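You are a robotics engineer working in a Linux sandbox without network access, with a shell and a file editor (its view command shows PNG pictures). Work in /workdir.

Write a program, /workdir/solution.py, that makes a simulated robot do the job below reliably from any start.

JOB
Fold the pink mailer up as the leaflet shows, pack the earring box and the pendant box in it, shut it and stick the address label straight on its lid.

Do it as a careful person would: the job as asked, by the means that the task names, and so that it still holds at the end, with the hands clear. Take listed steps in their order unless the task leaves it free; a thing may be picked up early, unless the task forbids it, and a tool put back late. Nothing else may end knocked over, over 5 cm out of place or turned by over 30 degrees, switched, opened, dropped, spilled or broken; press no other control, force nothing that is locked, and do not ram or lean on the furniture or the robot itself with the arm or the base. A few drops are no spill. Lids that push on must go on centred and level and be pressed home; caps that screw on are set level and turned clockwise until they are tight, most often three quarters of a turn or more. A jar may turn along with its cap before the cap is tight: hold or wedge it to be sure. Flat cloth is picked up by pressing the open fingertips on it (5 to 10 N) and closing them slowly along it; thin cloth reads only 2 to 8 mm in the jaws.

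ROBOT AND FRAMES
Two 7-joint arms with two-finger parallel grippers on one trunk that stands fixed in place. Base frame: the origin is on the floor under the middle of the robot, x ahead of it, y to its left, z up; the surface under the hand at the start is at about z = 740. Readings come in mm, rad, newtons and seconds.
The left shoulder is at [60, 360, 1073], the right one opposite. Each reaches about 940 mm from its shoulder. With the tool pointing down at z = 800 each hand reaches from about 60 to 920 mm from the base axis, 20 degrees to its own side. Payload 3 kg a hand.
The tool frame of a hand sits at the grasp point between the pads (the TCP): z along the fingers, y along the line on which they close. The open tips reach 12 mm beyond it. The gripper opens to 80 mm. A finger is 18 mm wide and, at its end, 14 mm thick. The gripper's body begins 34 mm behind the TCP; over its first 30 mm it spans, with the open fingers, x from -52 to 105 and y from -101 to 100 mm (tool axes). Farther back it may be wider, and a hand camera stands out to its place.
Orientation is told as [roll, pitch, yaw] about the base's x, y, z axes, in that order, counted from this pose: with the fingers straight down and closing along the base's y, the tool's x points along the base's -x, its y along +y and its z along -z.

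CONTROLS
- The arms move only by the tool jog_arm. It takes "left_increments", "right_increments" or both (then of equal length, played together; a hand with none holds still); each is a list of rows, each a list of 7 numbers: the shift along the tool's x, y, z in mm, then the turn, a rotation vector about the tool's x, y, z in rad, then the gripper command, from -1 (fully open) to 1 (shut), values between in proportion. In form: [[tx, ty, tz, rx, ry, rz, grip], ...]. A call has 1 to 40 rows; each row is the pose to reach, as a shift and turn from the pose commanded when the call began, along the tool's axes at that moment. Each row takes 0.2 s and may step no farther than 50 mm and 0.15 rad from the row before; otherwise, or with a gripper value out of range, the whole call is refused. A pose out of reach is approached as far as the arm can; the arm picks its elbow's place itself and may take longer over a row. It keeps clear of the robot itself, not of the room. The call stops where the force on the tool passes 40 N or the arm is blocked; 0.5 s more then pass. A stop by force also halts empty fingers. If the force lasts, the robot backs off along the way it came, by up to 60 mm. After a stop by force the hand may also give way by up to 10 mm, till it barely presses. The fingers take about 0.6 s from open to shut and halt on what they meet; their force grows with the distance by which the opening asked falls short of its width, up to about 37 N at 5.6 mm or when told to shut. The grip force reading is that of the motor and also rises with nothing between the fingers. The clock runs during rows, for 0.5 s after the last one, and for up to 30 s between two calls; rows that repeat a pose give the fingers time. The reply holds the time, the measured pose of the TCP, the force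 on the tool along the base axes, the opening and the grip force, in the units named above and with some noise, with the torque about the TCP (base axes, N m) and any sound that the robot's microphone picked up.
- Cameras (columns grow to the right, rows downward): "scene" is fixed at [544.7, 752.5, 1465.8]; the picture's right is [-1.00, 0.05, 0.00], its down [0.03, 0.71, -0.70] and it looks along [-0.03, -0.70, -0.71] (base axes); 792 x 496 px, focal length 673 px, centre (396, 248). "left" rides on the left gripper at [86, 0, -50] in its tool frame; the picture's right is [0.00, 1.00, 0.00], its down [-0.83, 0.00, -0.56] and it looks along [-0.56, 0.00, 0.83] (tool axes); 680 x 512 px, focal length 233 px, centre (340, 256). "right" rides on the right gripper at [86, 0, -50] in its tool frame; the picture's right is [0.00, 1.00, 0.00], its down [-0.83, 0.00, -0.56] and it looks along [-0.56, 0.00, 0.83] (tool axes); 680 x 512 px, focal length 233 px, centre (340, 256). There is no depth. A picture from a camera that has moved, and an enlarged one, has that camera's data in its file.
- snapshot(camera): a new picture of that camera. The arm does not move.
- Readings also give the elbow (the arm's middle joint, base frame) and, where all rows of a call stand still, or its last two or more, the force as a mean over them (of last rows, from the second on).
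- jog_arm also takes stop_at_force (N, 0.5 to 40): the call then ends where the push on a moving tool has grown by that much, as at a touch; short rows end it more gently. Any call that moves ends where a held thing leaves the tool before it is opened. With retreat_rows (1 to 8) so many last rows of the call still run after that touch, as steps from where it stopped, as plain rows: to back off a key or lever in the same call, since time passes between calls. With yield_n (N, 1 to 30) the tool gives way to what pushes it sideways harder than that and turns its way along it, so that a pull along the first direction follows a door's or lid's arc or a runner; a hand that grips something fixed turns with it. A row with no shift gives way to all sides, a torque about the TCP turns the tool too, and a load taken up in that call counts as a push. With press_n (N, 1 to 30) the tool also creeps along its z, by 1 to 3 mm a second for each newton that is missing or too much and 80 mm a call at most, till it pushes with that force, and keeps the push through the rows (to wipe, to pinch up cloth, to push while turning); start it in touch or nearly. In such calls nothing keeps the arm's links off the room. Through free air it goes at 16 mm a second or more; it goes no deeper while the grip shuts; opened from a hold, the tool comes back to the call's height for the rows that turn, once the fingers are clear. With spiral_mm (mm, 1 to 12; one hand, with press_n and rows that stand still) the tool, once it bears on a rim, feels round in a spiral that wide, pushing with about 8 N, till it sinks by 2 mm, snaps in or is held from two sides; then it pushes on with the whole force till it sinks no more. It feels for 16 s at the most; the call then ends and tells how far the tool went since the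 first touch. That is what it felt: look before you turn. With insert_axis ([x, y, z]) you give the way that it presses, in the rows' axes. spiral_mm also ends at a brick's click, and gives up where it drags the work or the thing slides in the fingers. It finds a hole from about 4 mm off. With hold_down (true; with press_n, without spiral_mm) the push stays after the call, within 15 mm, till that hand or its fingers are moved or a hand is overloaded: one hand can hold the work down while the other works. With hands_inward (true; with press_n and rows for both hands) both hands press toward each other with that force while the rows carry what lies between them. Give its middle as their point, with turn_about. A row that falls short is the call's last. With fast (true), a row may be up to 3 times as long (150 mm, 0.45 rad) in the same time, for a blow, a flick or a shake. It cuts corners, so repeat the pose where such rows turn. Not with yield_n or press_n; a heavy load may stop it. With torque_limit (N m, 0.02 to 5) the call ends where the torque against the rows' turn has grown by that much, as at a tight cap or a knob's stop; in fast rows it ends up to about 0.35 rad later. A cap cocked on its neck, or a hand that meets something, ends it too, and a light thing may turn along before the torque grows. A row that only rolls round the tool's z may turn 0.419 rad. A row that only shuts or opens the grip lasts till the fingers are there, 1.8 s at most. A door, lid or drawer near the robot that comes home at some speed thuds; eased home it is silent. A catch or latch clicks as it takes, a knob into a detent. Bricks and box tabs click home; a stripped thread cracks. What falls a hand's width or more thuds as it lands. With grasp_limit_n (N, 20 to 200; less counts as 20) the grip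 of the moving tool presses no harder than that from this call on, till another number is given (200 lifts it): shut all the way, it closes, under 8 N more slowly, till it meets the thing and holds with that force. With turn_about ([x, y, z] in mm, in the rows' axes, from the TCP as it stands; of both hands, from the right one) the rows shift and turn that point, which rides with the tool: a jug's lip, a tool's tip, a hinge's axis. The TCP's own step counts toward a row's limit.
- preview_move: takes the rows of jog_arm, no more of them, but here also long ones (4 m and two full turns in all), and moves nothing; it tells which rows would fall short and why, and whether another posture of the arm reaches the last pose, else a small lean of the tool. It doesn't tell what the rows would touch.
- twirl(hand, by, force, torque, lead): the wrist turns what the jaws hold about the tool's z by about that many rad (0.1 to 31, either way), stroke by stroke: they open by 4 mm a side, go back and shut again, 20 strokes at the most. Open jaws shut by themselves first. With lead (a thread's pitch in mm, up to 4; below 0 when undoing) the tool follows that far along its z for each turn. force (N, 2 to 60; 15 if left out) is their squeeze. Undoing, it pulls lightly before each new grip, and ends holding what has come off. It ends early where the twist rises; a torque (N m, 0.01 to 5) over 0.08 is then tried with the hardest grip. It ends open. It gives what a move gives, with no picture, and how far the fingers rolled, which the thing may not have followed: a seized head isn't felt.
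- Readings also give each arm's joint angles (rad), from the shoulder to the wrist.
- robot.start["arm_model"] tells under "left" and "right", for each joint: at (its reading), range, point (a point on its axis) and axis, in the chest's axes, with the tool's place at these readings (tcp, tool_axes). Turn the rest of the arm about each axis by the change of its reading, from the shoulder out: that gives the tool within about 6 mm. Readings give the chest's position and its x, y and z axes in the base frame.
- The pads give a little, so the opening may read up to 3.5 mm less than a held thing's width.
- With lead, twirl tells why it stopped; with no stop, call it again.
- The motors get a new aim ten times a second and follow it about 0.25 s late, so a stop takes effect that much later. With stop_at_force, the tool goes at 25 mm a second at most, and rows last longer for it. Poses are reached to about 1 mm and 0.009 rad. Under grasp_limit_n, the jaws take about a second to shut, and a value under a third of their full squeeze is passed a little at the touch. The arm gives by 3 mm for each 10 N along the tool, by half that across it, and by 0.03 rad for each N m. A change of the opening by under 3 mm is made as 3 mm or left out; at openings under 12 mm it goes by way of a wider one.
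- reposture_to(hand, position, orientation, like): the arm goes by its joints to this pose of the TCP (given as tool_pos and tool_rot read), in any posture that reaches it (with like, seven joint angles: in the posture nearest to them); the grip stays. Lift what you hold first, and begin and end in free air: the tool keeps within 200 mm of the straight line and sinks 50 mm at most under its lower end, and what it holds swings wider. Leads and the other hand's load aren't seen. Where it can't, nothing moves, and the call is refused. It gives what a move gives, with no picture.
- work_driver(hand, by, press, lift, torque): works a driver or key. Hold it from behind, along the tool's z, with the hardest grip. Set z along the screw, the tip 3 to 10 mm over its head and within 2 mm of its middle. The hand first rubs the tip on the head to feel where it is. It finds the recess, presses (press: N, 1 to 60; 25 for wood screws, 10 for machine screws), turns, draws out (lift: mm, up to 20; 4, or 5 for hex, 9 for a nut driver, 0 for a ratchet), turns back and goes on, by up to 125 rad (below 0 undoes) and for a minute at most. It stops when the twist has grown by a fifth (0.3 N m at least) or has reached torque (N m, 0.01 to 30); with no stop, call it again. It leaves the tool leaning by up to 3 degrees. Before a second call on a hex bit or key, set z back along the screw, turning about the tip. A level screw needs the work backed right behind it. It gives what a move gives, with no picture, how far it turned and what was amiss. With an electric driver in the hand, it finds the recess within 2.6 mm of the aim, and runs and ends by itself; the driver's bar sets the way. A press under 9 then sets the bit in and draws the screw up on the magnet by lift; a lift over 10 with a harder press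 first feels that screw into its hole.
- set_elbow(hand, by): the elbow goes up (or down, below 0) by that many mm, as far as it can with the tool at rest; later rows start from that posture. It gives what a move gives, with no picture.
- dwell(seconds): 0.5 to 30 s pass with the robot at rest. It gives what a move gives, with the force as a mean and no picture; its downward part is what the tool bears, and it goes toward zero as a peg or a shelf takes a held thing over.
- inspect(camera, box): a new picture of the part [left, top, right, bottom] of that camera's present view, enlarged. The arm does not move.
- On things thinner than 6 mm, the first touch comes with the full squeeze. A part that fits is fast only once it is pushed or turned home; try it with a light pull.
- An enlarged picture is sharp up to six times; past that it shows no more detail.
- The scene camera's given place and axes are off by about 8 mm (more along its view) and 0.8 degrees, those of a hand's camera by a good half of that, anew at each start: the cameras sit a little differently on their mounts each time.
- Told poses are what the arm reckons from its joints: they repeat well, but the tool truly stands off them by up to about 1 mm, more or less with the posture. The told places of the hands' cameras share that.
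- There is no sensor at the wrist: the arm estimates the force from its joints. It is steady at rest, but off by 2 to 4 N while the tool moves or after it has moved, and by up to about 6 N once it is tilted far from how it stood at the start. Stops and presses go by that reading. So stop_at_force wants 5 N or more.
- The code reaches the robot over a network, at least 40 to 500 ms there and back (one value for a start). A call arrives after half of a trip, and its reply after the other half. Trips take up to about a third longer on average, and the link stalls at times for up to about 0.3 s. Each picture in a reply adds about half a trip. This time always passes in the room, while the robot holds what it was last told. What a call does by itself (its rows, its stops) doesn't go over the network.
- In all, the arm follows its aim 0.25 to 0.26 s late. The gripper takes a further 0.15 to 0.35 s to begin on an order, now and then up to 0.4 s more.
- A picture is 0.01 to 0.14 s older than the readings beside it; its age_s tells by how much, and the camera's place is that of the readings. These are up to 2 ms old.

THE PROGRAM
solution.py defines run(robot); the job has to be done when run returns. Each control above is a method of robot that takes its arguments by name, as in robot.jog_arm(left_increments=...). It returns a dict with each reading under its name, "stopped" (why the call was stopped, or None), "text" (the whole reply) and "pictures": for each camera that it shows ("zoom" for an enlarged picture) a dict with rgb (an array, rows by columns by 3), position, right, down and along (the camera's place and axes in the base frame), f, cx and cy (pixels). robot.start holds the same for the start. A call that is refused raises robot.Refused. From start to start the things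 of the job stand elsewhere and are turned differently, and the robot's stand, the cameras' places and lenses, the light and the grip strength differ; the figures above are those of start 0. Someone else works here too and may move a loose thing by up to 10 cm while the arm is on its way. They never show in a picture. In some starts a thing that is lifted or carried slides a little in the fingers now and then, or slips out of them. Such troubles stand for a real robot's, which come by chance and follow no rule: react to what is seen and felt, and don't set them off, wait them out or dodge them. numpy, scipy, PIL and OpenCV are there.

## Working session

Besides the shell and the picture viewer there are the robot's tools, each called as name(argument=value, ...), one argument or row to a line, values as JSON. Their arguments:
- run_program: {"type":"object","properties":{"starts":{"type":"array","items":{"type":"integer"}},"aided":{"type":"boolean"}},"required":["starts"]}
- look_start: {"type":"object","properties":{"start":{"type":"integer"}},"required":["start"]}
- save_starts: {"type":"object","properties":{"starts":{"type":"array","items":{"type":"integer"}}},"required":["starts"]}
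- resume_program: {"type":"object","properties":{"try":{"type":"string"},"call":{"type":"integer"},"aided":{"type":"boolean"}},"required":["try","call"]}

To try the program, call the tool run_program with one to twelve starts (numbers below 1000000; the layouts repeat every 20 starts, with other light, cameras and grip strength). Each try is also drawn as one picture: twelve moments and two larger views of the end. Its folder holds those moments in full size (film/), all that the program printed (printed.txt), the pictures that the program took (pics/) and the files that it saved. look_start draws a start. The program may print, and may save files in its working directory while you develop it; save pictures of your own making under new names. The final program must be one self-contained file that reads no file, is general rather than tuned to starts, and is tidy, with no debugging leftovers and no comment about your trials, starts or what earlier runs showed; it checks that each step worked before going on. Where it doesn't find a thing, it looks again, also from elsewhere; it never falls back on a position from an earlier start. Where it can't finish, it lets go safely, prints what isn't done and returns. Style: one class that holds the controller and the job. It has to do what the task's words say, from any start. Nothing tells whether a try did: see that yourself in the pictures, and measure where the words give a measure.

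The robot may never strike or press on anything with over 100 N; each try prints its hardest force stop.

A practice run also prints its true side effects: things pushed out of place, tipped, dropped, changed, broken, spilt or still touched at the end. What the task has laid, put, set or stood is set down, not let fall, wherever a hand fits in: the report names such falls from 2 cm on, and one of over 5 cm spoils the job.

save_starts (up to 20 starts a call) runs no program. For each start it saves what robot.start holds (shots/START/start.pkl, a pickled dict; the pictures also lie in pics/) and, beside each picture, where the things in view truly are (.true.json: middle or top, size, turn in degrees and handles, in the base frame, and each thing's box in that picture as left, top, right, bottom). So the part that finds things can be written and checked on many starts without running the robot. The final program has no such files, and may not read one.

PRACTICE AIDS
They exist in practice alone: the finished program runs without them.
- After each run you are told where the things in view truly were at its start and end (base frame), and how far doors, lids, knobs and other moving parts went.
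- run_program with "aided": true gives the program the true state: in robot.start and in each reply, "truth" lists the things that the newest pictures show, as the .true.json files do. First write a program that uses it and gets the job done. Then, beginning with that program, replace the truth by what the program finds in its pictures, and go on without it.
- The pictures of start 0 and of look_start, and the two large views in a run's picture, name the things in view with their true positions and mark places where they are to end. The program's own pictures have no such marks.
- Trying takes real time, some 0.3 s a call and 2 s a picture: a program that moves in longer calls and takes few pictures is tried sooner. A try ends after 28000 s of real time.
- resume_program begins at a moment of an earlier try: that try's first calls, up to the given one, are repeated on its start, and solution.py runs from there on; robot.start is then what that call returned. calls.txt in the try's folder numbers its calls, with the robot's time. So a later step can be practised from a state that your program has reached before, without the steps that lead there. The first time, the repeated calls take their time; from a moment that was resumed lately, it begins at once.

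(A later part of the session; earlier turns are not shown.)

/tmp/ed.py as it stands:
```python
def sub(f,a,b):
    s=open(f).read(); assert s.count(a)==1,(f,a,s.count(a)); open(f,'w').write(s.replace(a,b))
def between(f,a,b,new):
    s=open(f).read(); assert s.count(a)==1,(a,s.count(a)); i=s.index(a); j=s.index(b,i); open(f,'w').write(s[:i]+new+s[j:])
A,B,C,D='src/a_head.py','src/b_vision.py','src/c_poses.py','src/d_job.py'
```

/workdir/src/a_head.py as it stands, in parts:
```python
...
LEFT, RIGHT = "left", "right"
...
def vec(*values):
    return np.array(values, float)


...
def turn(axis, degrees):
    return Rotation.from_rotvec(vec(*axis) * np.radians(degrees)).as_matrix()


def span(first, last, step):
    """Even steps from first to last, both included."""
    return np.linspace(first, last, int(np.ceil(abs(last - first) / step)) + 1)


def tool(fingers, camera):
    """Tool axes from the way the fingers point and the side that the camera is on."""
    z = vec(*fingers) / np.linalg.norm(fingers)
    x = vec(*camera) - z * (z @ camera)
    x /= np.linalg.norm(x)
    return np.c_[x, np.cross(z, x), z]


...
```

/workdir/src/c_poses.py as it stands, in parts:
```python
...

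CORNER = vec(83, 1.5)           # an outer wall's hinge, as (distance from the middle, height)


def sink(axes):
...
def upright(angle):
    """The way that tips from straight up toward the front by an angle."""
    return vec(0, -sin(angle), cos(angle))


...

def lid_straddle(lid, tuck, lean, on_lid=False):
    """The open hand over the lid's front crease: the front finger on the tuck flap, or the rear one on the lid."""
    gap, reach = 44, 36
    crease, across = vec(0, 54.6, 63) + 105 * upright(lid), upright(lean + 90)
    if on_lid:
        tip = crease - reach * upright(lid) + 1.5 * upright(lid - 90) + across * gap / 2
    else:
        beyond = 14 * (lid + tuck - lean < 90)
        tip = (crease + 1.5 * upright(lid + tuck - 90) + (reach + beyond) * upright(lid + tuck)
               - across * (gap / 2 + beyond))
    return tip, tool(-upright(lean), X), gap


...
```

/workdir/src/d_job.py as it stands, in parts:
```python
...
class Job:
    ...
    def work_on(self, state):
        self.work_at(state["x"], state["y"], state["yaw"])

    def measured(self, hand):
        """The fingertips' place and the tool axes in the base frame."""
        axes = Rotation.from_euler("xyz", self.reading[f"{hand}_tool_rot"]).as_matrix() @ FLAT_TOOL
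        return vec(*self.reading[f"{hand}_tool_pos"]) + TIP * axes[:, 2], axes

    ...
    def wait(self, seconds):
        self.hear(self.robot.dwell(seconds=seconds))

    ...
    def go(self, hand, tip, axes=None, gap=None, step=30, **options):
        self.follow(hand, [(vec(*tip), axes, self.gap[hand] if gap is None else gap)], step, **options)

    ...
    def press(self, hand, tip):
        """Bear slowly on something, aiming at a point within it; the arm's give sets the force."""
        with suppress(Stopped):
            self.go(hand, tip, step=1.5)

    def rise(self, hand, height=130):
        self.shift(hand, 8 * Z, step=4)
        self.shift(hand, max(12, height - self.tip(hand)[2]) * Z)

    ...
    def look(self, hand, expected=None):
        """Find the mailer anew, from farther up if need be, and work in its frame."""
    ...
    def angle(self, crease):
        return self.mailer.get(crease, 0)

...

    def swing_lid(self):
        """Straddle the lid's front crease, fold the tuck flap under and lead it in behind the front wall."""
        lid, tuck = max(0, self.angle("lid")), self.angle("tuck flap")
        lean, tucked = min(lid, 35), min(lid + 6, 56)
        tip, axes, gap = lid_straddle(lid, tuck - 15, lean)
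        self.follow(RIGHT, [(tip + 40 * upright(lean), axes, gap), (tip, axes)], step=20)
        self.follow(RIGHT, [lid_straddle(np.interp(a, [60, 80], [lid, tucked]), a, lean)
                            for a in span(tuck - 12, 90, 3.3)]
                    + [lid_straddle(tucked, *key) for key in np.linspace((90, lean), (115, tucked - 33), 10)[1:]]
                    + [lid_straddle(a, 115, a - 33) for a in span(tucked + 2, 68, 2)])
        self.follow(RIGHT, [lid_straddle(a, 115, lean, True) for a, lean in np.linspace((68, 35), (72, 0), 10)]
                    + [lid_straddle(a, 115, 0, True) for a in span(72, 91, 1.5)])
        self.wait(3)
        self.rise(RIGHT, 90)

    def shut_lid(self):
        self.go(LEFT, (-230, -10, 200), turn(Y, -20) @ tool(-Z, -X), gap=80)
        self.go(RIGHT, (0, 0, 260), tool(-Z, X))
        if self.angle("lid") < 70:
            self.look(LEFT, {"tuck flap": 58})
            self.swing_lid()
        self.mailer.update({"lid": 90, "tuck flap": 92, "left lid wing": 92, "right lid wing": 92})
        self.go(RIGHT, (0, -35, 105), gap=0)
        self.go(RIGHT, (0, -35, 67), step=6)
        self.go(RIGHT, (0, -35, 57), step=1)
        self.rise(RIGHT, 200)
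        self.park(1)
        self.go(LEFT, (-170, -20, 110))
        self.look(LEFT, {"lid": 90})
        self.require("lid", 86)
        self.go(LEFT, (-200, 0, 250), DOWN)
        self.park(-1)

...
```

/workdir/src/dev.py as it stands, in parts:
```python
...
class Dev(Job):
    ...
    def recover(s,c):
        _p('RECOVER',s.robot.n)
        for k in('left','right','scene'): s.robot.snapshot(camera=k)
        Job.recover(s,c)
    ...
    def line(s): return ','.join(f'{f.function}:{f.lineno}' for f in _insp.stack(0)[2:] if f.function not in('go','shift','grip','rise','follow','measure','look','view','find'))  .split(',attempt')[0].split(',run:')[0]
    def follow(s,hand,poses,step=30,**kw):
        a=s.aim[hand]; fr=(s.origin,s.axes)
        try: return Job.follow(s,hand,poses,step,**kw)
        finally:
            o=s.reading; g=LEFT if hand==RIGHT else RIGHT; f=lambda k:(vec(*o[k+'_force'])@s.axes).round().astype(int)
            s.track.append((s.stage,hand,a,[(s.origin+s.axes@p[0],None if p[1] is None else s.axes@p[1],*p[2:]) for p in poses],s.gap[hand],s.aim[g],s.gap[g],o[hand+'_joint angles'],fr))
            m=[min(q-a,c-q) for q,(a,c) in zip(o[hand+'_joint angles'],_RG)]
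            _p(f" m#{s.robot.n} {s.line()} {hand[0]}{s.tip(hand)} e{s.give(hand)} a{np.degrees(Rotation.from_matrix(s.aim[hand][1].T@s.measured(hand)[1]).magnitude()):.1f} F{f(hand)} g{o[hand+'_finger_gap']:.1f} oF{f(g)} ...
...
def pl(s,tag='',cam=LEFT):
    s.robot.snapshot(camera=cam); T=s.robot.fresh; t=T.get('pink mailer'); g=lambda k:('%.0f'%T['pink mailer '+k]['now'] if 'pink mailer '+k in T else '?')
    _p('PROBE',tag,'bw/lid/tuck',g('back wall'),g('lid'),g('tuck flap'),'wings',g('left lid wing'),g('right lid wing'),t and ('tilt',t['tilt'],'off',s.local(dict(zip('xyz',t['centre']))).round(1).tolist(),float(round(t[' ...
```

```bash
cd /workdir; mkdir -p tmp/src_v6; cp src/*.py tmp/src_v6/; python3 - <<'E'
exec(open('/tmp/ed.py').read())
sub(C,"    gap, reach = 44, 36\n","    gap, reach = np.interp(tuck, [93, 104], [54, 44]), 36\n")
E
cat > /tmp/x.py <<'E'
def exp(self):
    self.go(LEFT, (-230, -10, 200), turn(Y, -20) @ tool(-Z, -X), gap=80)
    self.go(RIGHT, (0, 0, 260), tool(-Z, X))
    self.look(LEFT, {"tuck flap": 58})
    lid, tuck = 5, self.angle("tuck flap")
    lean, tucked = min(lid, 35), min(lid + 6, 56)
    tip, axes, gap = lid_straddle(lid, tuck - 15, lean)
    self.follow(RIGHT, [(tip + 40 * upright(lean), axes, gap), (tip, axes)], step=20); pl(self,'start')
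    keys=[(np.interp(a, [60, 80], [lid, tucked]), a, lean) for a in span(tuck - 12, 90, 3.3)]+[(tucked, *key) for key in np.linspace((90, lean), (115, tucked - 33), 10)[1:]]+[(a, 115, a - 33) for a in span(tucked + 2, 68, 2)]
    k=0
    for n in (15,3,3,3,3,3,10,20):
        self.follow(RIGHT,[lid_straddle(*key) for key in keys[k:k+n]]); pl(self,np.round(keys[k:k+n][-1])); k+=n
E
./mk2 x 96_2011 17
```

```text
resume 096_start2011 call 414
```

resume_program(
  try="096_start2011",
  call=414,
  aided=true,
)

```text
start 2011: the program ran to its end; ended at 815 s after 22 calls; force stops 0; side effects: order box lid is still touched; order box flap is still touched; picture: runs/098_start2011/film.png
truly, at the start (base frame, mm): pink mailer middle [511.0, 27.0, 741.0], turned -109.0 degrees; earring box middle [455.0, 313.0, 760.0], turned -75.0 degrees; pink mailer inside top [514.0, 26.0, 743.0], turned -109.0 degrees; pendant box middle [561.0, 342.0, 760.0], turned -75.0 degrees; address label middle [540.0, -343.0, 815.0], turned -75.0 degrees; pink mailer right back ear middle [556.0, -98.0, 741.0], turned to 0.0 degrees (shut 90.0, open 0.0); pink mailer right lid wing middle [639.0, -117.0, 741.0], turned to 0.0 degrees (shut 90.0, open 0.0); pink mailer right outer wall middle [474.0, -81.0, 741.0], turned to -0.0 degrees (shut 90.0, open 0.0); pink mailer right wall top middle [463.0, -113.0, 741.0], turned to 0.0 degrees (shut 90.0, open 0.0); pink mailer back wall middle [591.0, 0.0, 741.0], turned to -0.0 degrees (shut 90.0, open 0.0); pink mailer lid middle [669.0, -27.0, 741.0], turned to -0.0 degrees (shut 90.0, open 0.0); pink mailer right inner wall middle [452.0, -144.0, 741.0], turned to 0.0 degrees (shut 90.0, open 0.0); label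 feeder middle [582.0, -333.0, 777.0], turned -75.0 degrees; pink mailer tuck flap middle [744.0, -53.0, 741.0], turned to -0.0 degrees (shut 90.0, open 0.0); order board middle [513.0, 329.0, 745.0], turned -75.0 degrees; pink mailer left inner wall middle [569.0, 199.0, 741.0], turned to 0.0 degrees (shut 90.0, open 0.0)
truly, at the end (base frame, mm): pink mailer middle [524.0, 33.0, 741.0], turned -90.0 degrees; pendant box middle [520.0, 5.0, 752.0], turned -91.0 degrees; address label middle [540.0, -343.0, 815.0], turned -75.0 degrees; pink mailer tuck flap middle [480.0, 33.0, 818.0], turned to 111.7 degrees (shut 90.0, open 0.0); pink mailer lid middle [528.0, 33.0, 824.0], turned to 65.0 degrees (shut 90.0, open 0.0); pink mailer front wall middle [469.0, 33.0, 772.0], turned to 89.5 degrees (shut 90.0, open 0.0); pink mailer left lid wing middle [520.0, 104.0, 803.0], turned to 94.1 degrees (shut 90.0, open 0.0); pink mailer right lid wing middle [519.0, -39.0, 803.0], turned to 90.5 degrees (shut 90.0, open 0.0); pink mailer left wall top middle [524.0, 113.0, 803.0], turned to 87.8 degrees (shut 90.0, open 0.0); pink mailer right wall top middle [523.0, -47.0, 803.0], turned to 89.6 degrees (shut 90.0, open 0.0); pink mailer left front ear middle [494.0, 113.0, 771.0], turned to 89.5 degrees (shut 90.0, open 0.0); pink mailer right front ear middle [493.0, -47.0, 771.0], turned to 89.5 degrees (shut 90.0, open 0.0); pink mailer left inner wall middle [524.0, 110.0, 773.0], turned to 91.5 degrees (shut 90.0, open 0.0); pink mailer right inner wall middle [523.0, -43.0, 773.0], turned to 89.7 degrees (shut 90.0, open 0.0); pink mailer back wall middle [577.0, 33.0, 772.0], turned to 91.3 degrees (shut 90.0, open 0.0); pink mailer left outer wall middle [524.0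, 117.0, 772.0], turned to 89.5 degrees (shut 90.0, open 0.0)
truly, parts that move: pink mailer right back ear turns from 90 (shut) to 0 (open) degrees: 0 at the start, 0 to 0 on the way, 0 at the end; pink mailer right lid wing turns from 90 (shut) to 0 (open) degrees: 0 at the start, 0 to 90.6 on the way, 90.5 at the end; pink mailer right outer wall turns from 90 (shut) to 0 (open) degrees: -0 at the start, -0 to -0 on the way, -0 at the end; pink mailer right wall top turns from 90 (shut) to 0 (open) degrees: 0 at the start, 0 to 89.6 on the way, 89.6 at the end; pink mailer back wall turns from 90 (shut) to 0 (open) degrees: -0 at the start, -0 to 91.3 on the way, 91.3 at the end; pink mailer lid turns from 90 (shut) to 0 (open) degrees: -0 at the start, -1 to 65 on the way, 65 at the end; pink mailer right inner wall turns from 90 (shut) to 0 (open) degrees: 0 at the start, 0 to 89.7 on the way, 89.7 at the end; pink mailer tuck flap turns from 90 (shut) to 0 (open) degrees: -0 at the start, -0 to 117 on the way, 111.7 at the end
```

```bash
cd /workdir; ./lv 98_2011 'PROBE|L#|Trace|Error|STOP'
```

```text
 L#418 exp:1526 l sh0.86 (520.4,33.8,-90.3)±0.3 err[-0.6 -0.2 -0.3] tilt0 l=6±1/-1 tf*=42±12/51 rwt=96±3/90
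PROBE start bw/lid/tuck 90 -1 51 wings 94 91 ('tilt', 0, 'off', [-0.2, 0.6, 1.0], 0.3) F [0. 0. -1.] ff 0.1
PROBE [9. 74. 5.] bw/lid/tuck 90 4 79 wings 94 91 ('tilt', 0, 'off', [-0.2, 0.6, 1.0], 0.3) F [1. 1. 0.] ff 0.4
PROBE [11. 84. 5.] bw/lid/tuck 90 6 88 wings 94 91 ('tilt', 0, 'off', [0.8, 0.6, 1.0], 0.3) F [1. 1. 1.] ff 0.2
PROBE [11. 93. 2.] bw/lid/tuck 90 6 94 wings 94 91 ('tilt', 0, 'off', [0.8, 1.6, 1.0], 0.3) F [1. 1. 1.] ff 0.2
PROBE [11. 101. -7.] bw/lid/tuck 90 6 101 wings 94 90 ('tilt', 0, 'off', [-0.2, 1.6, 1.0], 0.3) F [2. 0. 2.] ff 2.1
PROBE [11. 109. -16.] bw/lid/tuck 91 9 106 wings 94 90 ('tilt', 0, 'off', [-0.2, 1.6, 1.0], 0.3) F [1. -1. 3.] ff 1.3
PROBE [13. 115. -20.] bw/lid/tuck 91 10 112 wings 94 90 ('tilt', 0, 'off', [0.8, 1.6, 1.0], 0.3) F [2. 1. 3.] ff 1.0
PROBE [33. 115. -0.] bw/lid/tuck 91 26 117 wings 94 90 ('tilt', 0, 'off', [-0.2, -2.4, 1.0], 0.3) F [1. 1. 1.] ff 1.1
PROBE [68. 115. 35.] bw/lid/tuck 91 65 112 wings 94 90 ('tilt', 0, 'off', [0.8, 3.6, 1.0], 0.3) F [1. -0. 1.] ff 2.3
```

```bash
cd /workdir; python3 - <<'E'
exec(open('/tmp/ed.py').read())
between(D,"    def swing_lid(self):","    def shut_lid(self):",'''    def swing_lid(self):
        """Straddle the lid's front crease, fold the tuck flap under and lead it in behind the front wall."""
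        lid, tuck = max(0, self.angle("lid")) if self.failures else 0, self.angle("tuck flap")
        lean, tucked = min(lid, 35), min(lid + 6, 56)
        if lid > 20:        # the push on the flap is then level and would shove the mailer back
            self.follow(LEFT, [(vec(-120, 130, 230), BACKSTOP_AXES, 40), (vec(-45, 120, 130), BACKSTOP_AXES),
                               (vec(-45, 72, 42), BACKSTOP_AXES)])
            self.go(LEFT, (-45, 65, 42), step=3)
        tip, axes, gap = lid_straddle(lid, tuck - 15, lean)
        self.follow(RIGHT, [(tip + 40 * upright(lean), axes, gap), (tip, axes)], step=20)
        self.follow(RIGHT, [lid_straddle(np.interp(a, [60, 80], [lid, tucked]), a, lean)
                            for a in span(tuck - 12, 90, 3.3)]
                    + [lid_straddle(tucked, *key) for key in np.linspace((90, lean), (115, tucked - 33), 10)[1:]]
                    + [lid_straddle(a, 115, a - 33) for a in span(tucked + 2, 68, 2)])
        if lid > 20:
            self.follow(LEFT, [(vec(-45, 120, 90), None), (vec(-200, 120, 200), None)])
        self.follow(RIGHT, [lid_straddle(a, 115, lean, True) for a, lean in np.linspace((68, 35), (72, 0), 10)]
                    + [lid_straddle(a, 115, 0, True) for a in span(72, 91, 1.5)])
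        self.wait(3)
        self.rise(RIGHT, 90)

''')
sub(C,"def lid_straddle(","BACKSTOP_AXES = turn(X, -33) @ tool(-Z, Y)      # fingertips against the back wall, the hand leaning away from it\n\n\ndef lid_straddle(")
sub(D,'''        self.go(LEFT, (-170, -20, 110))
        self.look(LEFT, {"lid": 90})''','''        self.go(LEFT, (-170, -20, 110), SIDE_VIEW, gap=80)
        self.look(LEFT, {"lid": 90})''')
s=open(D).read().replace("turn(Y, -20) @ tool(-Z, -X)","SIDE_VIEW"); open(D,'w').write(s)
sub(C,"CORNER = vec(83, 1.5)           # an outer wall's hinge, as (distance from the middle, height)\n","CORNER = vec(83, 1.5)           # an outer wall's hinge, as (distance from the middle, height)\nSIDE_VIEW = turn(Y, -20) @ tool(-Z, -X)     # the left camera looks across the tray from its left\n")
E
grep -n "SIDE_VIEW" src/*.py
cat > /tmp/x.py <<'E'
def exp(self):
    self.robot.n=455
    self.aim={h:self.measured(h) for h in self.aim}; self.gap={LEFT:80,RIGHT:80}
    self.mailer.update({"x":551,"lid":53,"tuck flap":92}); self.work_on(self.mailer); self.failures=1
    f=self.follow
    def g(hand,poses,*a,**k):
        f(hand,poses,*a,**k)
        if 'swing_lid' in self.line(): pl(self,hand,cam='scene')
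    self.follow=g
    self.recover(["lid","tuck flap"])
    self.shut_lid()
E
./mk2 x 96_2011 17
```

```text
src/c_poses.py:4:SIDE_VIEW = turn(Y, -20) @ tool(-Z, -X)     # the left camera looks across the tray from its left
src/d_job.py:702:        self.go(LEFT, (-230, -10, 200), SIDE_VIEW, gap=80)
src/d_job.py:731:        self.go(LEFT, (-230, -10, 200), SIDE_VIEW)
src/d_job.py:767:        self.go(LEFT, (-230, -10, 200), SIDE_VIEW, gap=80)
src/d_job.py:778:        self.go(LEFT, (-170, -20, 110), SIDE_VIEW, gap=80)
resume 096_start2011 call 414
```

resume_program(
  try="096_start2011",
  call=455,
  aided=true,
)

```text
start 2011: the program ran to its end; ended at 896 s after 26 calls; force stops 0; side effects: none; picture: runs/099_start2011/film.png
truly, at the start (base frame, mm): pink mailer middle [511.0, 27.0, 741.0], turned -109.0 degrees; earring box middle [455.0, 313.0, 760.0], turned -75.0 degrees; pink mailer inside top [514.0, 26.0, 743.0], turned -109.0 degrees; pendant box middle [561.0, 342.0, 760.0], turned -75.0 degrees; address label middle [540.0, -343.0, 815.0], turned -75.0 degrees; pink mailer right back ear middle [556.0, -98.0, 741.0], turned to 0.0 degrees (shut 90.0, open 0.0); pink mailer right lid wing middle [639.0, -117.0, 741.0], turned to 0.0 degrees (shut 90.0, open 0.0); pink mailer right outer wall middle [474.0, -81.0, 741.0], turned to -0.0 degrees (shut 90.0, open 0.0); pink mailer right wall top middle [463.0, -113.0, 741.0], turned to 0.0 degrees (shut 90.0, open 0.0); pink mailer back wall middle [591.0, 0.0, 741.0], turned to -0.0 degrees (shut 90.0, open 0.0); pink mailer lid middle [669.0, -27.0, 741.0], turned to -0.0 degrees (shut 90.0, open 0.0); pink mailer right inner wall middle [452.0, -144.0, 741.0],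 turned to 0.0 degrees (shut 90.0, open 0.0); label feeder middle [582.0, -333.0, 777.0], turned -75.0 degrees; pink mailer tuck flap middle [744.0, -53.0, 741.0], turned to -0.0 degrees (shut 90.0, open 0.0); order board middle [513.0, 329.0, 745.0], turned -75.0 degrees; pink mailer left inner wall middle [569.0, 199.0, 741.0], turned to 0.0 degrees (shut 90.0, open 0.0)
truly, at the end (base frame, mm): pink mailer middle [551.0, 33.0, 741.0], turned -90.0 degrees; pendant box middle [560.0, 7.0, 752.0], turned -90.0 degrees; address label middle [540.0, -343.0, 815.0], turned -75.0 degrees; pink mailer lid middle [561.0, 33.0, 833.0], turned to 53.4 degrees (shut 90.0, open 0.0); pink mailer back wall middle [605.0, 33.0, 772.0], turned to 91.2 degrees (shut 90.0, open 0.0); pink mailer left lid wing middle [549.0, 104.0, 815.0], turned to 94.1 degrees (shut 90.0, open 0.0); pink mailer left wall top middle [552.0, 113.0, 803.0], turned to 87.8 degrees (shut 90.0, open 0.0); pink mailer tuck flap middle [492.0, 33.0, 859.0], turned to 43.6 degrees (shut 90.0, open 0.0); pink mailer left outer wall middle [552.0, 117.0, 772.0], turned to 89.6 degrees (shut 90.0, open 0.0); pink mailer right lid wing middle [548.0, -39.0, 815.0], turned to 90.5 degrees (shut 90.0, open 0.0); pink mailer right wall top middle [551.0, -47.0, 803.0], turned to 89.6 degrees (shut 90.0, open 0.0); pink mailer right inner wall middle [551.0, -43.0, 773.0], turned to 89.7 degrees (shut 90.0, open 0.0); pink mailer right outer wall middle [551.0, -50.0, 772.0], turned to 89.6 degrees (shut 90.0, open 0.0); pink mailer front wall middle [498.0, 33.0, 772.0], turned to 90.9 degrees (shut 90.0, open 0.0); mailer leaflet middle [978.0, -33.0, 873.0], turned -100.0 degrees; order board middle [513.0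, 329.0, 745.0], turned -75.0 degrees
truly, parts that move: pink mailer right back ear turns from 90 (shut) to 0 (open) degrees: 0 at the start, 0 to 0 on the way, 0 at the end; pink mailer right lid wing turns from 90 (shut) to 0 (open) degrees: 0 at the start, 0 to 90.6 on the way, 90.5 at the end; pink mailer right outer wall turns from 90 (shut) to 0 (open) degrees: -0 at the start, -0 to 89.6 on the way, 89.6 at the end; pink mailer right wall top turns from 90 (shut) to 0 (open) degrees: 0 at the start, 0 to 89.6 on the way, 89.6 at the end; pink mailer back wall turns from 90 (shut) to 0 (open) degrees: -0 at the start, -0 to 91.2 on the way, 91.2 at the end; pink mailer lid turns from 90 (shut) to 0 (open) degrees: -0 at the start, -1 to 86.9 on the way, 53.4 at the end; pink mailer right inner wall turns from 90 (shut) to 0 (open) degrees: 0 at the start, 0 to 89.7 on the way, 89.7 at the end; pink mailer tuck flap turns from 90 (shut) to 0 (open) degrees: -0 at the start, -0 to 58.3 on the way, 43.6 at the end
```

```bash
cd /workdir; ./lv 99_2011 'PROBE|L#|Trace|Error|Trouble|STOP|m#.*(swing|g:)'
```

```text
 m#459 g:1539,let_go:664,recover:646,recover:1467,exp:1542 l[-295.5 -71. 260.2] e[0. 0. -0.] a0.0 F[1 1 0] g79.7 oF[1 0 0] q4:0.48 
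 m#460 g:1539,let_go:666,recover:646,recover:1467,exp:1542 l[-295.6 -71. 275.2] e[-0.1 -0.1 -0.6] a0.0 F[2 2 -3] g79.7 oF[1 0 0] q4:0.50 
 m#461 g:1539,let_go:667,recover:646,recover:1467,exp:1542 l[-295.7 -71. 325.2] e[-0.3 0. -0.3] a0.1 F[1 0 -1] g79.7 oF[1 0 0] q4:0.58 
 m#462 g:1539,let_go:664,recover:646,recover:1467,exp:1542 r[364.3 -69.7 259.6] e[-0. -0. 0.1] a0.0 F[1 0 0] g80.0 oF[1 0 -1] q4:0.48 
 m#463 g:1539,let_go:666,recover:646,recover:1467,exp:1542 r[364.3 -69.7 274.6] e[-0. 0.2 0.8] a0.0 F[1 0 -1] g80.0 oF[1 0 -1] q4:0.50 
 m#464 g:1539,let_go:667,recover:646,recover:1467,exp:1542 r[364.3 -69.6 324.6] e[-0.3 -0.4 0.2] a0.0 F[1 0 -2] g80.0 oF[1 0 -1] q4:0.58 
 m#465 g:1539,let_go:670,recover:646,recover:1467,exp:1542 l[-295.7 -71. 333.2] e[-0.3 -0.3 -0.8] a0.0 F[0 1 -4] g79.7 oF[1 0 -2] q4:0.59 
 m#466 g:1539,let_go:670,recover:646,recover:1467,exp:1542 l[-295.7 -71. 345.2] e[-0.3 -0.2 -0.3] a0.1 F[0 1 -4] g79.7 oF[1 0 -2] q4:0.62 
 m#467 g:1539,park:796,let_go:672,recover:646,recover:1467,exp:1542 l[-296.3 -71.7 260. ] e[-0.7 -0.2 -0.4] a0.2 F[1 1 -1] g79.7 oF[2 1 -2] q4:0.48 
 m#468 g:1539,let_go:670,recover:646,recover:1467,exp:1542 r[364.3 -69.6 332.6] e[-0.5 0.1 0.1] a0.0 F[2 1 -2] g80.0 oF[2 -1 -1] q4:0.60 
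 m#469 g:1539,let_go:670,recover:646,recover:1467,exp:1542 r[364.3 -69.6 344.6] e[-0.5 -0. 0.3] a0.0 F[1 1 -2] g80.0 oF[1 -1 -1] q4:0.62 
 m#470 g:1539,park:796,let_go:672,recover:646,recover:1467,exp:1542 r[363.7 -70.1 260. ] e[-0.4 0.1 0.6] a0.3 F[2 1 -1] g80.0 oF[1 1 -1] q4:0.48 
 L#474 recover:651,recover:1467,exp:1542 r sh0.91 (552.4,33.8,-90.2)±0.2 err[1.4 0.8 -0.2] tilt0 l*=52±0/53 tf*=94±1/44 rwt=95±2/90
 L#474 recover:651,recover:1467,exp:1542 r sh0.87 (552.4,33.7,-90.2)±0.2 err[1.4 0.7 -0.2] tilt0 l*=52±0/53 tf*=94±1/44 rwt=95±2/90
 m#475 g:1539,shut_lid:1340,exp:1543 l[-230. -10. 200.] e[-0.8 -0.7 -1.1] a0.4 F[-1 1 -1] g79.7 oF[1 1 -1] q4:0.63 
 m#476 g:1539,shut_lid:1341,exp:1543 r[0. 0. 260.] e[-0.4 -1.2 0.8] a0.2 F[1 0 -1] g80.0 oF[-1 2 -1] q4:1.22 
 L#478 shut_lid:1343,exp:1543 l sh0.93 (551.1,32.9,-90.2)±0.4 err[0.1 -0.1 -0.2] tilt0 tf*=44±1/44 rwt=95±3/90
 m#481 g:1539,swing_lid:1323,shut_lid:1344,exp:1543 l[-52.2 120.8 138. ] e[0. 0. 0.] a0.0 F[1 1 0] g39.7 oF[1 1 -1] q2:0.25 left hand out of reach, approached as far as the arm can: row 1 (row 1: the arm would meet the o
Traceback (most recent call last):
<run_path>.Trouble: the left hand falls 33.0 mm short
```

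```bash
cd /workdir; python3 - <<'E'
exec(open('/tmp/ed.py').read())
between(D,"        if lid > 20:        # the push","        tip, axes, gap = lid_straddle(lid, tuck - 15",'''        if lid > 15:        # the push on the flap is then level, so the tray has to be held down by its wall
            axes = turn(Y, -25) @ SIDE_VIEW
            self.follow(LEFT, [(vec(-130, 0, 130), axes, 60), (vec(-87, 0, 72), axes)])
            self.press(LEFT, (-87, 0, 58.5))
''')
between(D,"        if lid > 20:\n            self.follow(LEFT, [(vec(-45, 120, 90)","        self.follow(RIGHT, [lid_straddle(a, 115, lean, True)","")
between(C,"BACKSTOP_AXES","def lid_straddle","")
E
sed -n '/def swing_lid/,/---- the label/p' src/d_job.py; ./mk2 x 96_2011 17
```

```text
    def swing_lid(self):
        """Straddle the lid's front crease, fold the tuck flap under and lead it in behind the front wall."""
        lid, tuck = max(0, self.angle("lid")) if self.failures else 0, self.angle("tuck flap")
        lean, tucked = min(lid, 35), min(lid + 6, 56)
        if lid > 15:        # the push on the flap is then level, so the tray has to be held down by its wall
            axes = turn(Y, -25) @ SIDE_VIEW
            self.follow(LEFT, [(vec(-130, 0, 130), axes, 60), (vec(-87, 0, 72), axes)])
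            self.press(LEFT, (-87, 0, 58.5))
        tip, axes, gap = lid_straddle(lid, tuck - 15, lean)
        self.follow(RIGHT, [(tip + 40 * upright(lean), axes, gap), (tip, axes)], step=20)
        self.follow(RIGHT, [lid_straddle(np.interp(a, [60, 80], [lid, tucked]), a, lean)
                            for a in span(tuck - 12, 90, 3.3)]
                    + [lid_straddle(tucked, *key) for key in np.linspace((90, lean), (115, tucked - 33), 10)[1:]]
                    + [lid_straddle(a, 115, a - 33) for a in span(tucked + 2, 68, 2)])
        self.follow(RIGHT, [lid_straddle(a, 115, lean, True) for a, lean in np.linspace((68, 35), (72, 0), 10)]
                    + [lid_straddle(a, 115, 0, True) for a in span(72, 91, 1.5)])
        self.wait(3)
        self.rise(RIGHT, 90)

    def shut_lid(self):
        self.go(LEFT, (-230, -10, 200), SIDE_VIEW, gap=80)
        self.go(RIGHT, (0, 0, 260), tool(-Z, X))
        if self.angle("lid") < 70:
            self.look(LEFT, {"tuck flap": 58})
            self.swing_lid()
        self.mailer.update({"lid": 90, "tuck flap": 92, "left lid wing": 92, "right lid wing": 92})
        self.go(RIGHT, (0, -35, 105), gap=0)
        self.go(RIGHT, (0, -35, 67), step=6)
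        self.go(RIGHT, (0, -35, 57), step=1)
        self.rise(RIGHT, 200)
        self.park(1)
        self.go(LEFT, (-170, -20, 110), SIDE_VIEW, gap=80)
        self.look(LEFT, {"lid": 90})
        self.require("lid", 86)
        self.go(LEFT, (-200, 0, 250), DOWN)
        self.park(-1)

    # ---- the label
resume 096_start2011 call 414
```

resume_program(
  try="096_start2011",
  call=455,
  aided=true,
)

```text
start 2011: the program ran to its end; ended at 953 s after 70 calls; force stops 0; side effects: none; picture: runs/100_start2011/film.png
truly, at the start (base frame, mm): pink mailer middle [511.0, 27.0, 741.0], turned -109.0 degrees; earring box middle [455.0, 313.0, 760.0], turned -75.0 degrees; pink mailer inside top [514.0, 26.0, 743.0], turned -109.0 degrees; pendant box middle [561.0, 342.0, 760.0], turned -75.0 degrees; address label middle [540.0, -343.0, 815.0], turned -75.0 degrees; pink mailer right back ear middle [556.0, -98.0, 741.0], turned to 0.0 degrees (shut 90.0, open 0.0); pink mailer right lid wing middle [639.0, -117.0, 741.0], turned to 0.0 degrees (shut 90.0, open 0.0); pink mailer right outer wall middle [474.0, -81.0, 741.0], turned to -0.0 degrees (shut 90.0, open 0.0); pink mailer right wall top middle [463.0, -113.0, 741.0], turned to 0.0 degrees (shut 90.0, open 0.0); pink mailer back wall middle [591.0, 0.0, 741.0], turned to -0.0 degrees (shut 90.0, open 0.0); pink mailer lid middle [669.0, -27.0, 741.0], turned to -0.0 degrees (shut 90.0, open 0.0); pink mailer right inner wall middle [452.0, -144.0, 741.0], turned to 0.0 degrees (shut 90.0, open 0.0); label feeder middle [582.0, -333.0, 777.0], turned -75.0 degrees; pink mailer tuck flap middle [744.0, -53.0, 741.0], turned to -0.0 degrees (shut 90.0, open 0.0);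 order board middle [513.0, 329.0, 745.0], turned -75.0 degrees; pink mailer left inner wall middle [569.0, 199.0, 741.0], turned to 0.0 degrees (shut 90.0, open 0.0)
truly, at the end (base frame, mm): pink mailer middle [584.0, 29.0, 741.0], turned -90.0 degrees; earring box middle [603.0, 54.0, 752.0], turned -90.0 degrees; pendant box middle [591.0, 1.0, 752.0], turned -89.0 degrees; address label middle [540.0, -343.0, 815.0], turned -75.0 degrees; label feeder middle [582.0, -333.0, 777.0], turned -75.0 degrees; order board middle [513.0, 329.0, 745.0], turned -75.0 degrees; pink mailer left lid wing middle [581.0, 99.0, 815.0], turned to 94.1 degrees (shut 90.0, open 0.0); pink mailer left wall top middle [584.0, 109.0, 803.0], turned to 87.8 degrees (shut 90.0, open 0.0); pink mailer left outer wall middle [584.0, 112.0, 772.0], turned to 89.6 degrees (shut 90.0, open 0.0); pink mailer tuck flap middle [525.0, 28.0, 857.0], turned to 47.0 degrees (shut 90.0, open 0.0); pink mailer left inner wall middle [584.0, 105.0, 773.0], turned to 91.5 degrees (shut 90.0, open 0.0); pink mailer right lid wing middle [581.0, -43.0, 815.0], turned to 90.5 degrees (shut 90.0, open 0.0); pink mailer right wall top middle [584.0, -52.0, 803.0], turned to 89.6 degrees (shut 90.0, open 0.0); pink mailer lid middle [594.0, 29.0, 833.0], turned to 53.6 degrees (shut 90.0, open 0.0); pink mailer right outer wall middle [584.0, -55.0, 772.0], turned to 89.6 degrees (shut 90.0, open 0.0); pink mailer right inner wall middle [584.0, -48.0, 773.0], turned to 89.7 degrees (shut 90.0, open 0.0)
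truly, parts that move: pink mailer right back ear turns from 90 (shut) to 0 (open) degrees: 0 at the start, 0 to 0 on the way, 0 at the end; pink mailer right lid wing turns from 90 (shut) to 0 (open) degrees: 0 at the start, 0 to 90.5 on the way, 90.5 at the end; pink mailer right outer wall turns from 90 (shut) to 0 (open) degrees: -0 at the start, -0 to 89.6 on the way, 89.6 at the end; pink mailer right wall top turns from 90 (shut) to 0 (open) degrees: 0 at the start, 0 to 89.6 on the way, 89.6 at the end; pink mailer back wall turns from 90 (shut) to 0 (open) degrees: -0 at the start, -0 to -0 on the way, -0 at the end; pink mailer lid turns from 90 (shut) to 0 (open) degrees: -0 at the start, -0 to 86.7 on the way, 53.6 at the end; pink mailer right inner wall turns from 90 (shut) to 0 (open) degrees: 0 at the start, 0 to 89.7 on the way, 89.7 at the end; pink mailer tuck flap turns from 90 (shut) to 0 (open) degrees: -0 at the start, -0 to 60.7 on the way, 47 at the end
```

```bash
cd /workdir; ./lv 100_2011 'PROBE|L#|Trace|Error|Trouble|STOP|m#.*(swing|shut_lid)'
```

```text
 L#474 recover:648,recover:1462,exp:1537 r sh0.90 (552.4,33.6,-90.1)±0.2 err[1.4 0.6 -0.1] tilt0 l*=52±0/53 tf*=90±1/44 rwt=95±2/90
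 L#474 recover:648,recover:1462,exp:1537 r sh0.94 (552.5,33.3,-90.0)±0.2 err[1.5 0.3 -0. ] tilt0 l*=53±0/53 tf*=44±1/44 rwt=95±2/90
 m#475 g:1534,shut_lid:1335,exp:1538 l[-230. -10. 200.] e[-0.4 -0.1 -0.5] a0.3 F[-1 0 -1] g79.7 oF[1 1 -1] q4:0.63 
 m#476 g:1534,shut_lid:1336,exp:1538 r[0. 0. 260.] e[-0.5 -1.3 0.2] a0.4 F[1 0 -1] g80.0 oF[1 1 -2] q4:1.22 
 L#478 shut_lid:1338,exp:1538 l sh0.86 (550.7,33.2,-90.5)±0.4 err[-0.3 0.2 -0.5] tilt0 fw=94±1/91 tf*=44±1/44 rwt=95±3/90
 m#480 g:1534,settle:763,g:1534,swing_lid:1321,shut_lid:1339,exp:1538 l[-87. -0. 72.] e[0.3 -0.4 0.1] a0.3 F[-1 0 -2] g59.7 oF[2 0 -1] q4:0.81 
PROBE left bw/lid/tuck ? 53 44 wings 94 90 ('tilt', 0, 'off', [0.2, 0.3, 1.0], 0.5) F [2. 0. -1.] ff 0.2
 m#481 g:1534,swing_lid:1321,shut_lid:1339,exp:1538 l[-87. -0. 72.] e[0.3 -0.4 0.1] a0.3 F[-1 0 -2] g59.7 oF[2 0 -1] q4:0.81 
PROBE left bw/lid/tuck ? 53 44 wings 94 90 ('tilt', 0, 'off', [0.2, 0.3, 1.0], 0.5) F [2. 0. -1.] ff 0.2
 m#483 g:1534,press:783,swing_lid:1322,shut_lid:1339,exp:1538 l[-87. -0. 58.5] e[-0.5 0.6 2.4] a0.3 F[0 3 1] g59.5 oF[2 0 -1] q4:0.82 
PROBE left bw/lid/tuck ? 53 44 wings 94 90 ('tilt', 0, 'off', [0.2, 1.3, 1.0], 0.5) F [2. 0. -1.] ff 0.1
 m#485 g:1534,swing_lid:1324,shut_lid:1339,exp:1538 r[-0. -45.3 157.8] e[-0.3 -0.9 0.5] a0.2 F[0 0 0] g54.1 oF[0 3 1] q4:0.81 
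PROBE right bw/lid/tuck ? 53 44 wings 94 90 ('tilt', 0, 'off', [0.2, 0.3, 1.0], 0.5) F [-0. -0. -0.] ff 0.0
 m#487 g:1534,swing_lid:1325,shut_lid:1339,exp:1538 r[0. -24.3 78.9] e[-0.4 -0.3 0.4] a0.2 F[0 1 -1] g44.2 oF[1 3 -2] q4:0.93 
PROBE right bw/lid/tuck ? 74 60 wings 94 90 ('tilt', 0, 'off', [4.9, 30.4, 1.0], 1.5) F [0. 1. -1.] ff 0.1
 m#489 g:1534,swing_lid:1329,shut_lid:1339,exp:1538 r[-0. -36.4 63.3] e[-0.1 0.2 4.1] a0.7 F[3 2 9] g44.0 oF[1 3 -2] q4:1.04 
PROBE right bw/lid/tuck ? 87 41 wings 94 90 ('tilt', 0, 'off', [3.9, 27.4, 1.0], 1.5) F [3. 2. 9.] ff 0.2
 m#492 g:1534,swing_lid:1332,shut_lid:1339,exp:1538 r[-0. -36.4 71.3] e[-0.2 0.2 0.5] a0.3 F[1 2 0] g44.3 oF[1 3 -2] q4:1.04 
PROBE right bw/lid/tuck ? 84 43 wings 94 90 ('tilt', 0, 'off', [3.9, 27.4, 1.0], 1.5) F [1. 2. -0.] ff 0.0
 m#494 g:1534,swing_lid:1332,shut_lid:1339,exp:1538 r[-0. -36.4 90. ] e[-0.4 -0.2 -0.2] a0.3 F[2 0 -1] g44.2 oF[1 3 -2] q4:1.04 
PROBE right bw/lid/tuck ? 74 43 wings 94 90 ('tilt', 0, 'off', [3.9, 26.4, 1.0], 1.5) F [2. -0. -1.] ff 0.0
 m#496 g:1534,shut_lid:1341,exp:1538 r[0. -35. 105.] e[-0.4 -0.8 0.2] a0.3 F[0 0 0] g0.0 oF[1 3 -2] q4:1.03 
 m#497 g:1534,shut_lid:1342,exp:1538 r[0. -35. 67.] e[-0.3 -0.7 -0.2] a0.3 F[2 0 0] g0.0 oF[1 3 -2] q4:1.04 
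 m#498 g:1534,shut_lid:1343,exp:1538 r[0. -35. 57.] e[-0.3 0.3 7.2] a0.7 F[5 -2 14] g0.0 oF[1 3 -2] q4:1.05 
 m#499 g:1534,shut_lid:1344,exp:1538 r[0. -35. 65.] e[-0.5 -0.4 0.1] a0.3 F[1 0 0] g0.0 oF[1 3 -2] q4:1.05 
 m#500 g:1534,shut_lid:1344,exp:1538 r[0. -35. 200.] e[-0.2 -0.8 -0.3] a0.2 F[1 1 -1] g0.0 oF[1 3 -2] q4:1.05 
 m#501 g:1534,park:793,shut_lid:1345,exp:1538 r[363.7 -67.6 260. ] e[-0. 0. 0.3] a0.2 F[1 1 -2] g79.8 oF[1 1 -2] q4:0.48 
 m#503 g:1534,shut_lid:1346,exp:1538 l[-170. -20. 110.] e[0.3 0.1 0.9] a0.2 F[1 2 -1] g79.7 oF[1 0 -2] q4:0.62 
 L#505 shut_lid:1347,exp:1538 l sh0.73 (584.6,28.6,-89.2)±0.3 err[0.6 -0.4 0.8] tilt0 l*=54±1/54 tf=90±3/47 rwt=95±3/90
 m#509 g:1534,let_go:661,recover:643,recover:1462,require:873,shut_lid:1348,exp:1538 l[-175.1 -49.7 111. ] e[0. 0. 0.] a0.0 F[1 1 -1] g79.7 oF[1 0 -2] q4:0.62 
 m#510 g:1534,let_go:663,recover:643,recover:1462,require:873,shut_lid:1348,exp:1538 l[-180.2 -49.6 125.1] e[0.2 -0.4 -0.1] a0.1 F[0 1 -3] g79.7 oF[1 0 -2] q4:0.61 
 m#511 g:1534,let_go:664,recover:643,recover:1462,require:873,shut_lid:1348,exp:1538 l[-197.2 -49.1 172.2] e[0. -0.4 -0.1] a0.0 F[0 2 -3] g79.7 oF[1 0 -2] q4:0.60 
 m#512 g:1534,let_go:661,recover:643,recover:1462,require:873,shut_lid:1348,exp:1538 r[357.1 -109.6 260.1] e[0. -0. 0.] a0.1 F[1 0 -2] g79.8 oF[0 2 -3] q4:0.47 
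 m#513 g:1534,let_go:663,recover:643,recover:1462,require:873,shut_lid:1348,exp:1538 r[357.1 -109.7 275.1] e[0.1 -0.2 0.1] a0.1 F[2 1 -2] g79.8 oF[0 2 -3] q4:0.50 
 m#514 g:1534,let_go:664,recover:643,recover:1462,require:873,shut_lid:1348,exp:1538 r[357.1 -109.8 325.1] e[-0.1 -0. 0.2] a0.0 F[1 1 -1] g79.8 oF[0 2 -3] q4:0.58 
 m#515 g:1534,let_go:667,recover:643,recover:1462,require:873,shut_lid:1348,exp:1538 l[-197.2 -49.1 180.2] e[0.2 -0.5 -0.7] a0.0 F[0 1 -3] g79.7 oF[1 1 -1] q4:0.60 
 m#516 g:1534,let_go:667,recover:643,recover:1462,require:873,shut_lid:1348,exp:1538 l[-197.2 -49.1 240. ] e[0.6 -0.2 -1.3] a0.0 F[1 1 -2] g79.7 oF[1 1 -1] q4:0.63 
 m#517 g:1534,park:793,let_go:669,recover:643,recover:1462,require:873,shut_lid:1348,exp:1538 l[-302.8 -100.5 260. ] e[0.2 -0.3 -0.9] a0.3 F[1 3 -3] g79.7 oF[1 1 -2] q4:0.47 
 m#519 g:1534,let_go:667,recover:643,recover:1462,require:873,shut_lid:1348,exp:1538 r[357.1 -109.8 333.1] e[0.1 0.2 0. ] a0.0 F[1 1 -2] g79.8 oF[1 2 -2] q4:0.59 
 m#520 g:1534,let_go:667,recover:643,recover:1462,require:873,shut_lid:1348,exp:1538 r[357.1 -109.8 345.1] e[0. 0.3 0.1] a0.0 F[2 2 -2] g79.8 oF[1 2 -2] q4:0.61 
 m#521 g:1534,park:793,let_go:669,recover:643,recover:1462,require:873,shut_lid:1348,exp:1538 r[357.1 -109.6 260. ] e[0.5 -0.4 0. ] a0.3 F[1 0 0] g79.8 oF[1 1 -2] q4:0.48 
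 L#525 recover:648,recover:1462,require:873,shut_lid:1348,exp:1538 r sh0.91 (585.2,28.9,-89.9)±0.2 err[1.2 -0.1 0.1] tilt0 fw=88±1/91 l*=52±0/54 tf=90±1/47 rwt=95±2/90
 L#525 recover:648,recover:1462,require:873,shut_lid:1348,exp:1538 r sh0.92 (585.2,28.9,-89.9)±0.2 err[1.2 -0.1 0.1] tilt0 fw=87±1/91 l*=52±0/54 tf=89±2/47 rwt=95±2/90
Traceback (most recent call last):
<run_path>.Trouble: the lid stands at 52 degrees
```

```bash
cd /workdir; python3 - <<'E'
exec(open('/tmp/ed.py').read())
sub(D,'''            axes = turn(Y, -25) @ SIDE_VIEW
            self.follow(LEFT, [(vec(-130, 0, 130), axes, 60), (vec(-87, 0, 72), axes)])
            self.press(LEFT, (-87, 0, 58.5))
''','''            axes = turn(Y, -13) @ SIDE_VIEW
            self.follow(LEFT, [(vec(-130, 5, 130), axes, 50), (vec(-87, 5, 73), axes)])
            self.press(LEFT, (-87, 5, 55.5))
''')
E
./mk2 x 96_2011 17
```

```text
resume 096_start2011 call 414
```

resume_program(
  try="096_start2011",
  call=455,
  aided=true,
)

```text
start 2011: the program ran to its end; ended at 896 s after 30 calls; force stops 0; side effects: order box left side is still touched; order box left roll is still touched; picture: runs/101_start2011/film.png
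truly, at the start (base frame, mm): pink mailer middle [511.0, 27.0, 741.0], turned -109.0 degrees; earring box middle [455.0, 313.0, 760.0], turned -75.0 degrees; pink mailer inside top [514.0, 26.0, 743.0], turned -109.0 degrees; pendant box middle [561.0, 342.0, 760.0], turned -75.0 degrees; address label middle [540.0, -343.0, 815.0], turned -75.0 degrees; pink mailer right back ear middle [556.0, -98.0, 741.0], turned to 0.0 degrees (shut 90.0, open 0.0); pink mailer right lid wing middle [639.0, -117.0, 741.0], turned to 0.0 degrees (shut 90.0, open 0.0); pink mailer right outer wall middle [474.0, -81.0, 741.0], turned to -0.0 degrees (shut 90.0, open 0.0); pink mailer right wall top middle [463.0, -113.0, 741.0], turned to 0.0 degrees (shut 90.0, open 0.0); pink mailer back wall middle [591.0, 0.0, 741.0], turned to -0.0 degrees (shut 90.0, open 0.0); pink mailer lid middle [669.0, -27.0, 741.0], turned to -0.0 degrees (shut 90.0, open 0.0); pink mailer right inner wall middle [452.0, -144.0, 741.0], turned to 0.0 degrees (shut 90.0, open 0.0); label feeder middle [582.0, -333.0, 777.0], turned -75.0 degrees; pink mailer tuck flap middle [744.0, -53.0, 741.0], turned to -0.0 degrees (shut 90.0, open 0.0); order board middle [513.0, 329.0, 745.0], turned -75.0 degrees; pink mailer left inner wall middle [569.0, 199.0, 741.0], turned to 0.0 degrees (shut 90.0, open 0.0)
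truly, at the end (base frame, mm): pink mailer middle [552.0, 33.0, 741.0], turned -90.0 degrees; address label middle [540.0, -343.0, 815.0], turned -75.0 degrees; pink mailer left wall top middle [552.0, 113.0, 803.0], turned to 87.8 degrees (shut 90.0, open 0.0); pink mailer left lid wing middle [549.0, 103.0, 815.0], turned to 94.1 degrees (shut 90.0, open 0.0); pink mailer left outer wall middle [552.0, 116.0, 772.0], turned to 89.6 degrees (shut 90.0, open 0.0); pink mailer lid middle [562.0, 33.0, 833.0], turned to 53.3 degrees (shut 90.0, open 0.0); pink mailer back wall middle [605.0, 33.0, 772.0], turned to 90.9 degrees (shut 90.0, open 0.0); pink mailer front wall middle [498.0, 33.0, 772.0], turned to 90.7 degrees (shut 90.0, open 0.0); pink mailer tuck flap middle [493.0, 33.0, 860.0], turned to 43.6 degrees (shut 90.0, open 0.0); pink mailer right lid wing middle [548.0, -39.0, 815.0], turned to 90.5 degrees (shut 90.0, open 0.0); pink mailer right wall top middle [551.0, -47.0, 803.0], turned to 89.6 degrees (shut 90.0, open 0.0); pink mailer right inner wall middle [551.0, -43.0, 773.0], turned to 89.7 degrees (shut 90.0, open 0.0); pink mailer right outer wall middle [551.0, -51.0, 772.0], turned to 89.6 degrees (shut 90.0, open 0.0); order board middle [513.0, 329.0, 745.0], turned -75.0 degrees; label feeder middle [582.0, -333.0, 777.0], turned -75.0 degrees; mailer leaflet middle [978.0, -33.0, 873.0], turned -100.0 degrees
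truly, parts that move: pink mailer right back ear turns from 90 (shut) to 0 (open) degrees: 0 at the start, 0 to 0 on the way, 0 at the end; pink mailer right lid wing turns from 90 (shut) to 0 (open) degrees: 0 at the start, 0 to 90.5 on the way, 90.5 at the end; pink mailer right outer wall turns from 90 (shut) to 0 (open) degrees: -0 at the start, -0 to 89.6 on the way, 89.6 at the end; pink mailer right wall top turns from 90 (shut) to 0 (open) degrees: 0 at the start, 0 to 89.6 on the way, 89.6 at the end; pink mailer back wall turns from 90 (shut) to 0 (open) degrees: -0 at the start, -0 to 91.2 on the way, 90.9 at the end; pink mailer lid turns from 90 (shut) to 0 (open) degrees: -0 at the start, -0 to 53.4 on the way, 53.3 at the end; pink mailer right inner wall turns from 90 (shut) to 0 (open) degrees: 0 at the start, 0 to 89.7 on the way, 89.7 at the end; pink mailer tuck flap turns from 90 (shut) to 0 (open) degrees: -0 at the start, -0 to 43.6 on the way, 43.6 at the end
```

```bash
cd /workdir; ls runs | tail -2; ./lv 101_2011 'PROBE|L#|Trace|Error|Trouble|STOP|m#.*(swing)'
```

```text
100_start2011
101_start2011
 L#474 recover:648,recover:1462,exp:1537 r sh0.90 (552.5,33.5,-90.2)±0.2 err[1.5 0.5 -0.2] tilt0 l*=52±0/53 tf*=91±1/44 rwt=95±2/90
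 L#474 recover:648,recover:1462,exp:1537 r sh0.96 (552.5,33.2,-90.1)±0.2 err[1.5 0.2 -0.1] tilt0 l*=53±0/53 tf*=43±1/44 rwt=95±2/90
 L#478 shut_lid:1338,exp:1538 l sh0.89 (550.6,32.7,-90.6)±0.3 err[-0.4 -0.3 -0.6] tilt0 fw=97±0/91 tf*=43±1/44 rwt=95±3/90
 m#480 g:1534,settle:763,g:1534,swing_lid:1321,shut_lid:1339,exp:1538 l[-87. 5. 73.] e[0.3 -0.3 -0.4] a0.4 F[-2 2 -2] g49.8 oF[1 1 -2] q4:0.80 
PROBE left bw/lid/tuck 91 53 44 wings 94 90 ('tilt', 0, 'off', [-0.3, 0.4, 1.0], 0.6) F [1. 1. -2.] ff 0.0
 m#481 g:1534,swing_lid:1321,shut_lid:1339,exp:1538 l[-87. 5. 73.] e[0.3 -0.3 -0.4] a0.4 F[-2 2 -2] g49.8 oF[1 1 -2] q4:0.80 
PROBE left bw/lid/tuck 91 53 44 wings 94 90 ('tilt', 0, 'off', [-0.3, 0.4, 1.0], 0.6) F [1. 1. -2.] ff 0.0
 m#483 g:1534,press:783,swing_lid:1322,shut_lid:1339,exp:1538 l[-87. 5. 55.5] e[0.3 0.5 6.3] a0.5 F[-1 -1 14] g49.8 oF[1 1 -2] q4:0.81 
PROBE left bw/lid/tuck 91 53 44 wings 94 90 ('tilt', 0, 'off', [-0.3, 0.4, 1.0], 0.6) F [1. 1. -2.] ff 0.0
 m#485 g:1534,swing_lid:1324,shut_lid:1339,exp:1538 r[-0.7 0.5 259.8] e[0. 0. 0.] a0.0 F[1 1 -2] g54.1 oF[-1 -1 14] q4:1.21 right hand out of reach, approached as far as the arm can: row 1 (row 1: the arm would meet the 
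Traceback (most recent call last):
<run_path>.Trouble: the right hand falls 15.0 mm short
```

```bash
cd /workdir; python3 - <<'E'
exec(open('/tmp/ed.py').read())
sub(D,"turn(Y, -13) @ SIDE_VIEW","turn(Y, -22) @ SIDE_VIEW")
sub(D,"self.press(LEFT, (-87, 5, 55.5))","self.press(LEFT, (-87, 5, 54.5))")
E
./mk2 x 96_2011 17
```

```text
resume 096_start2011 call 414
```

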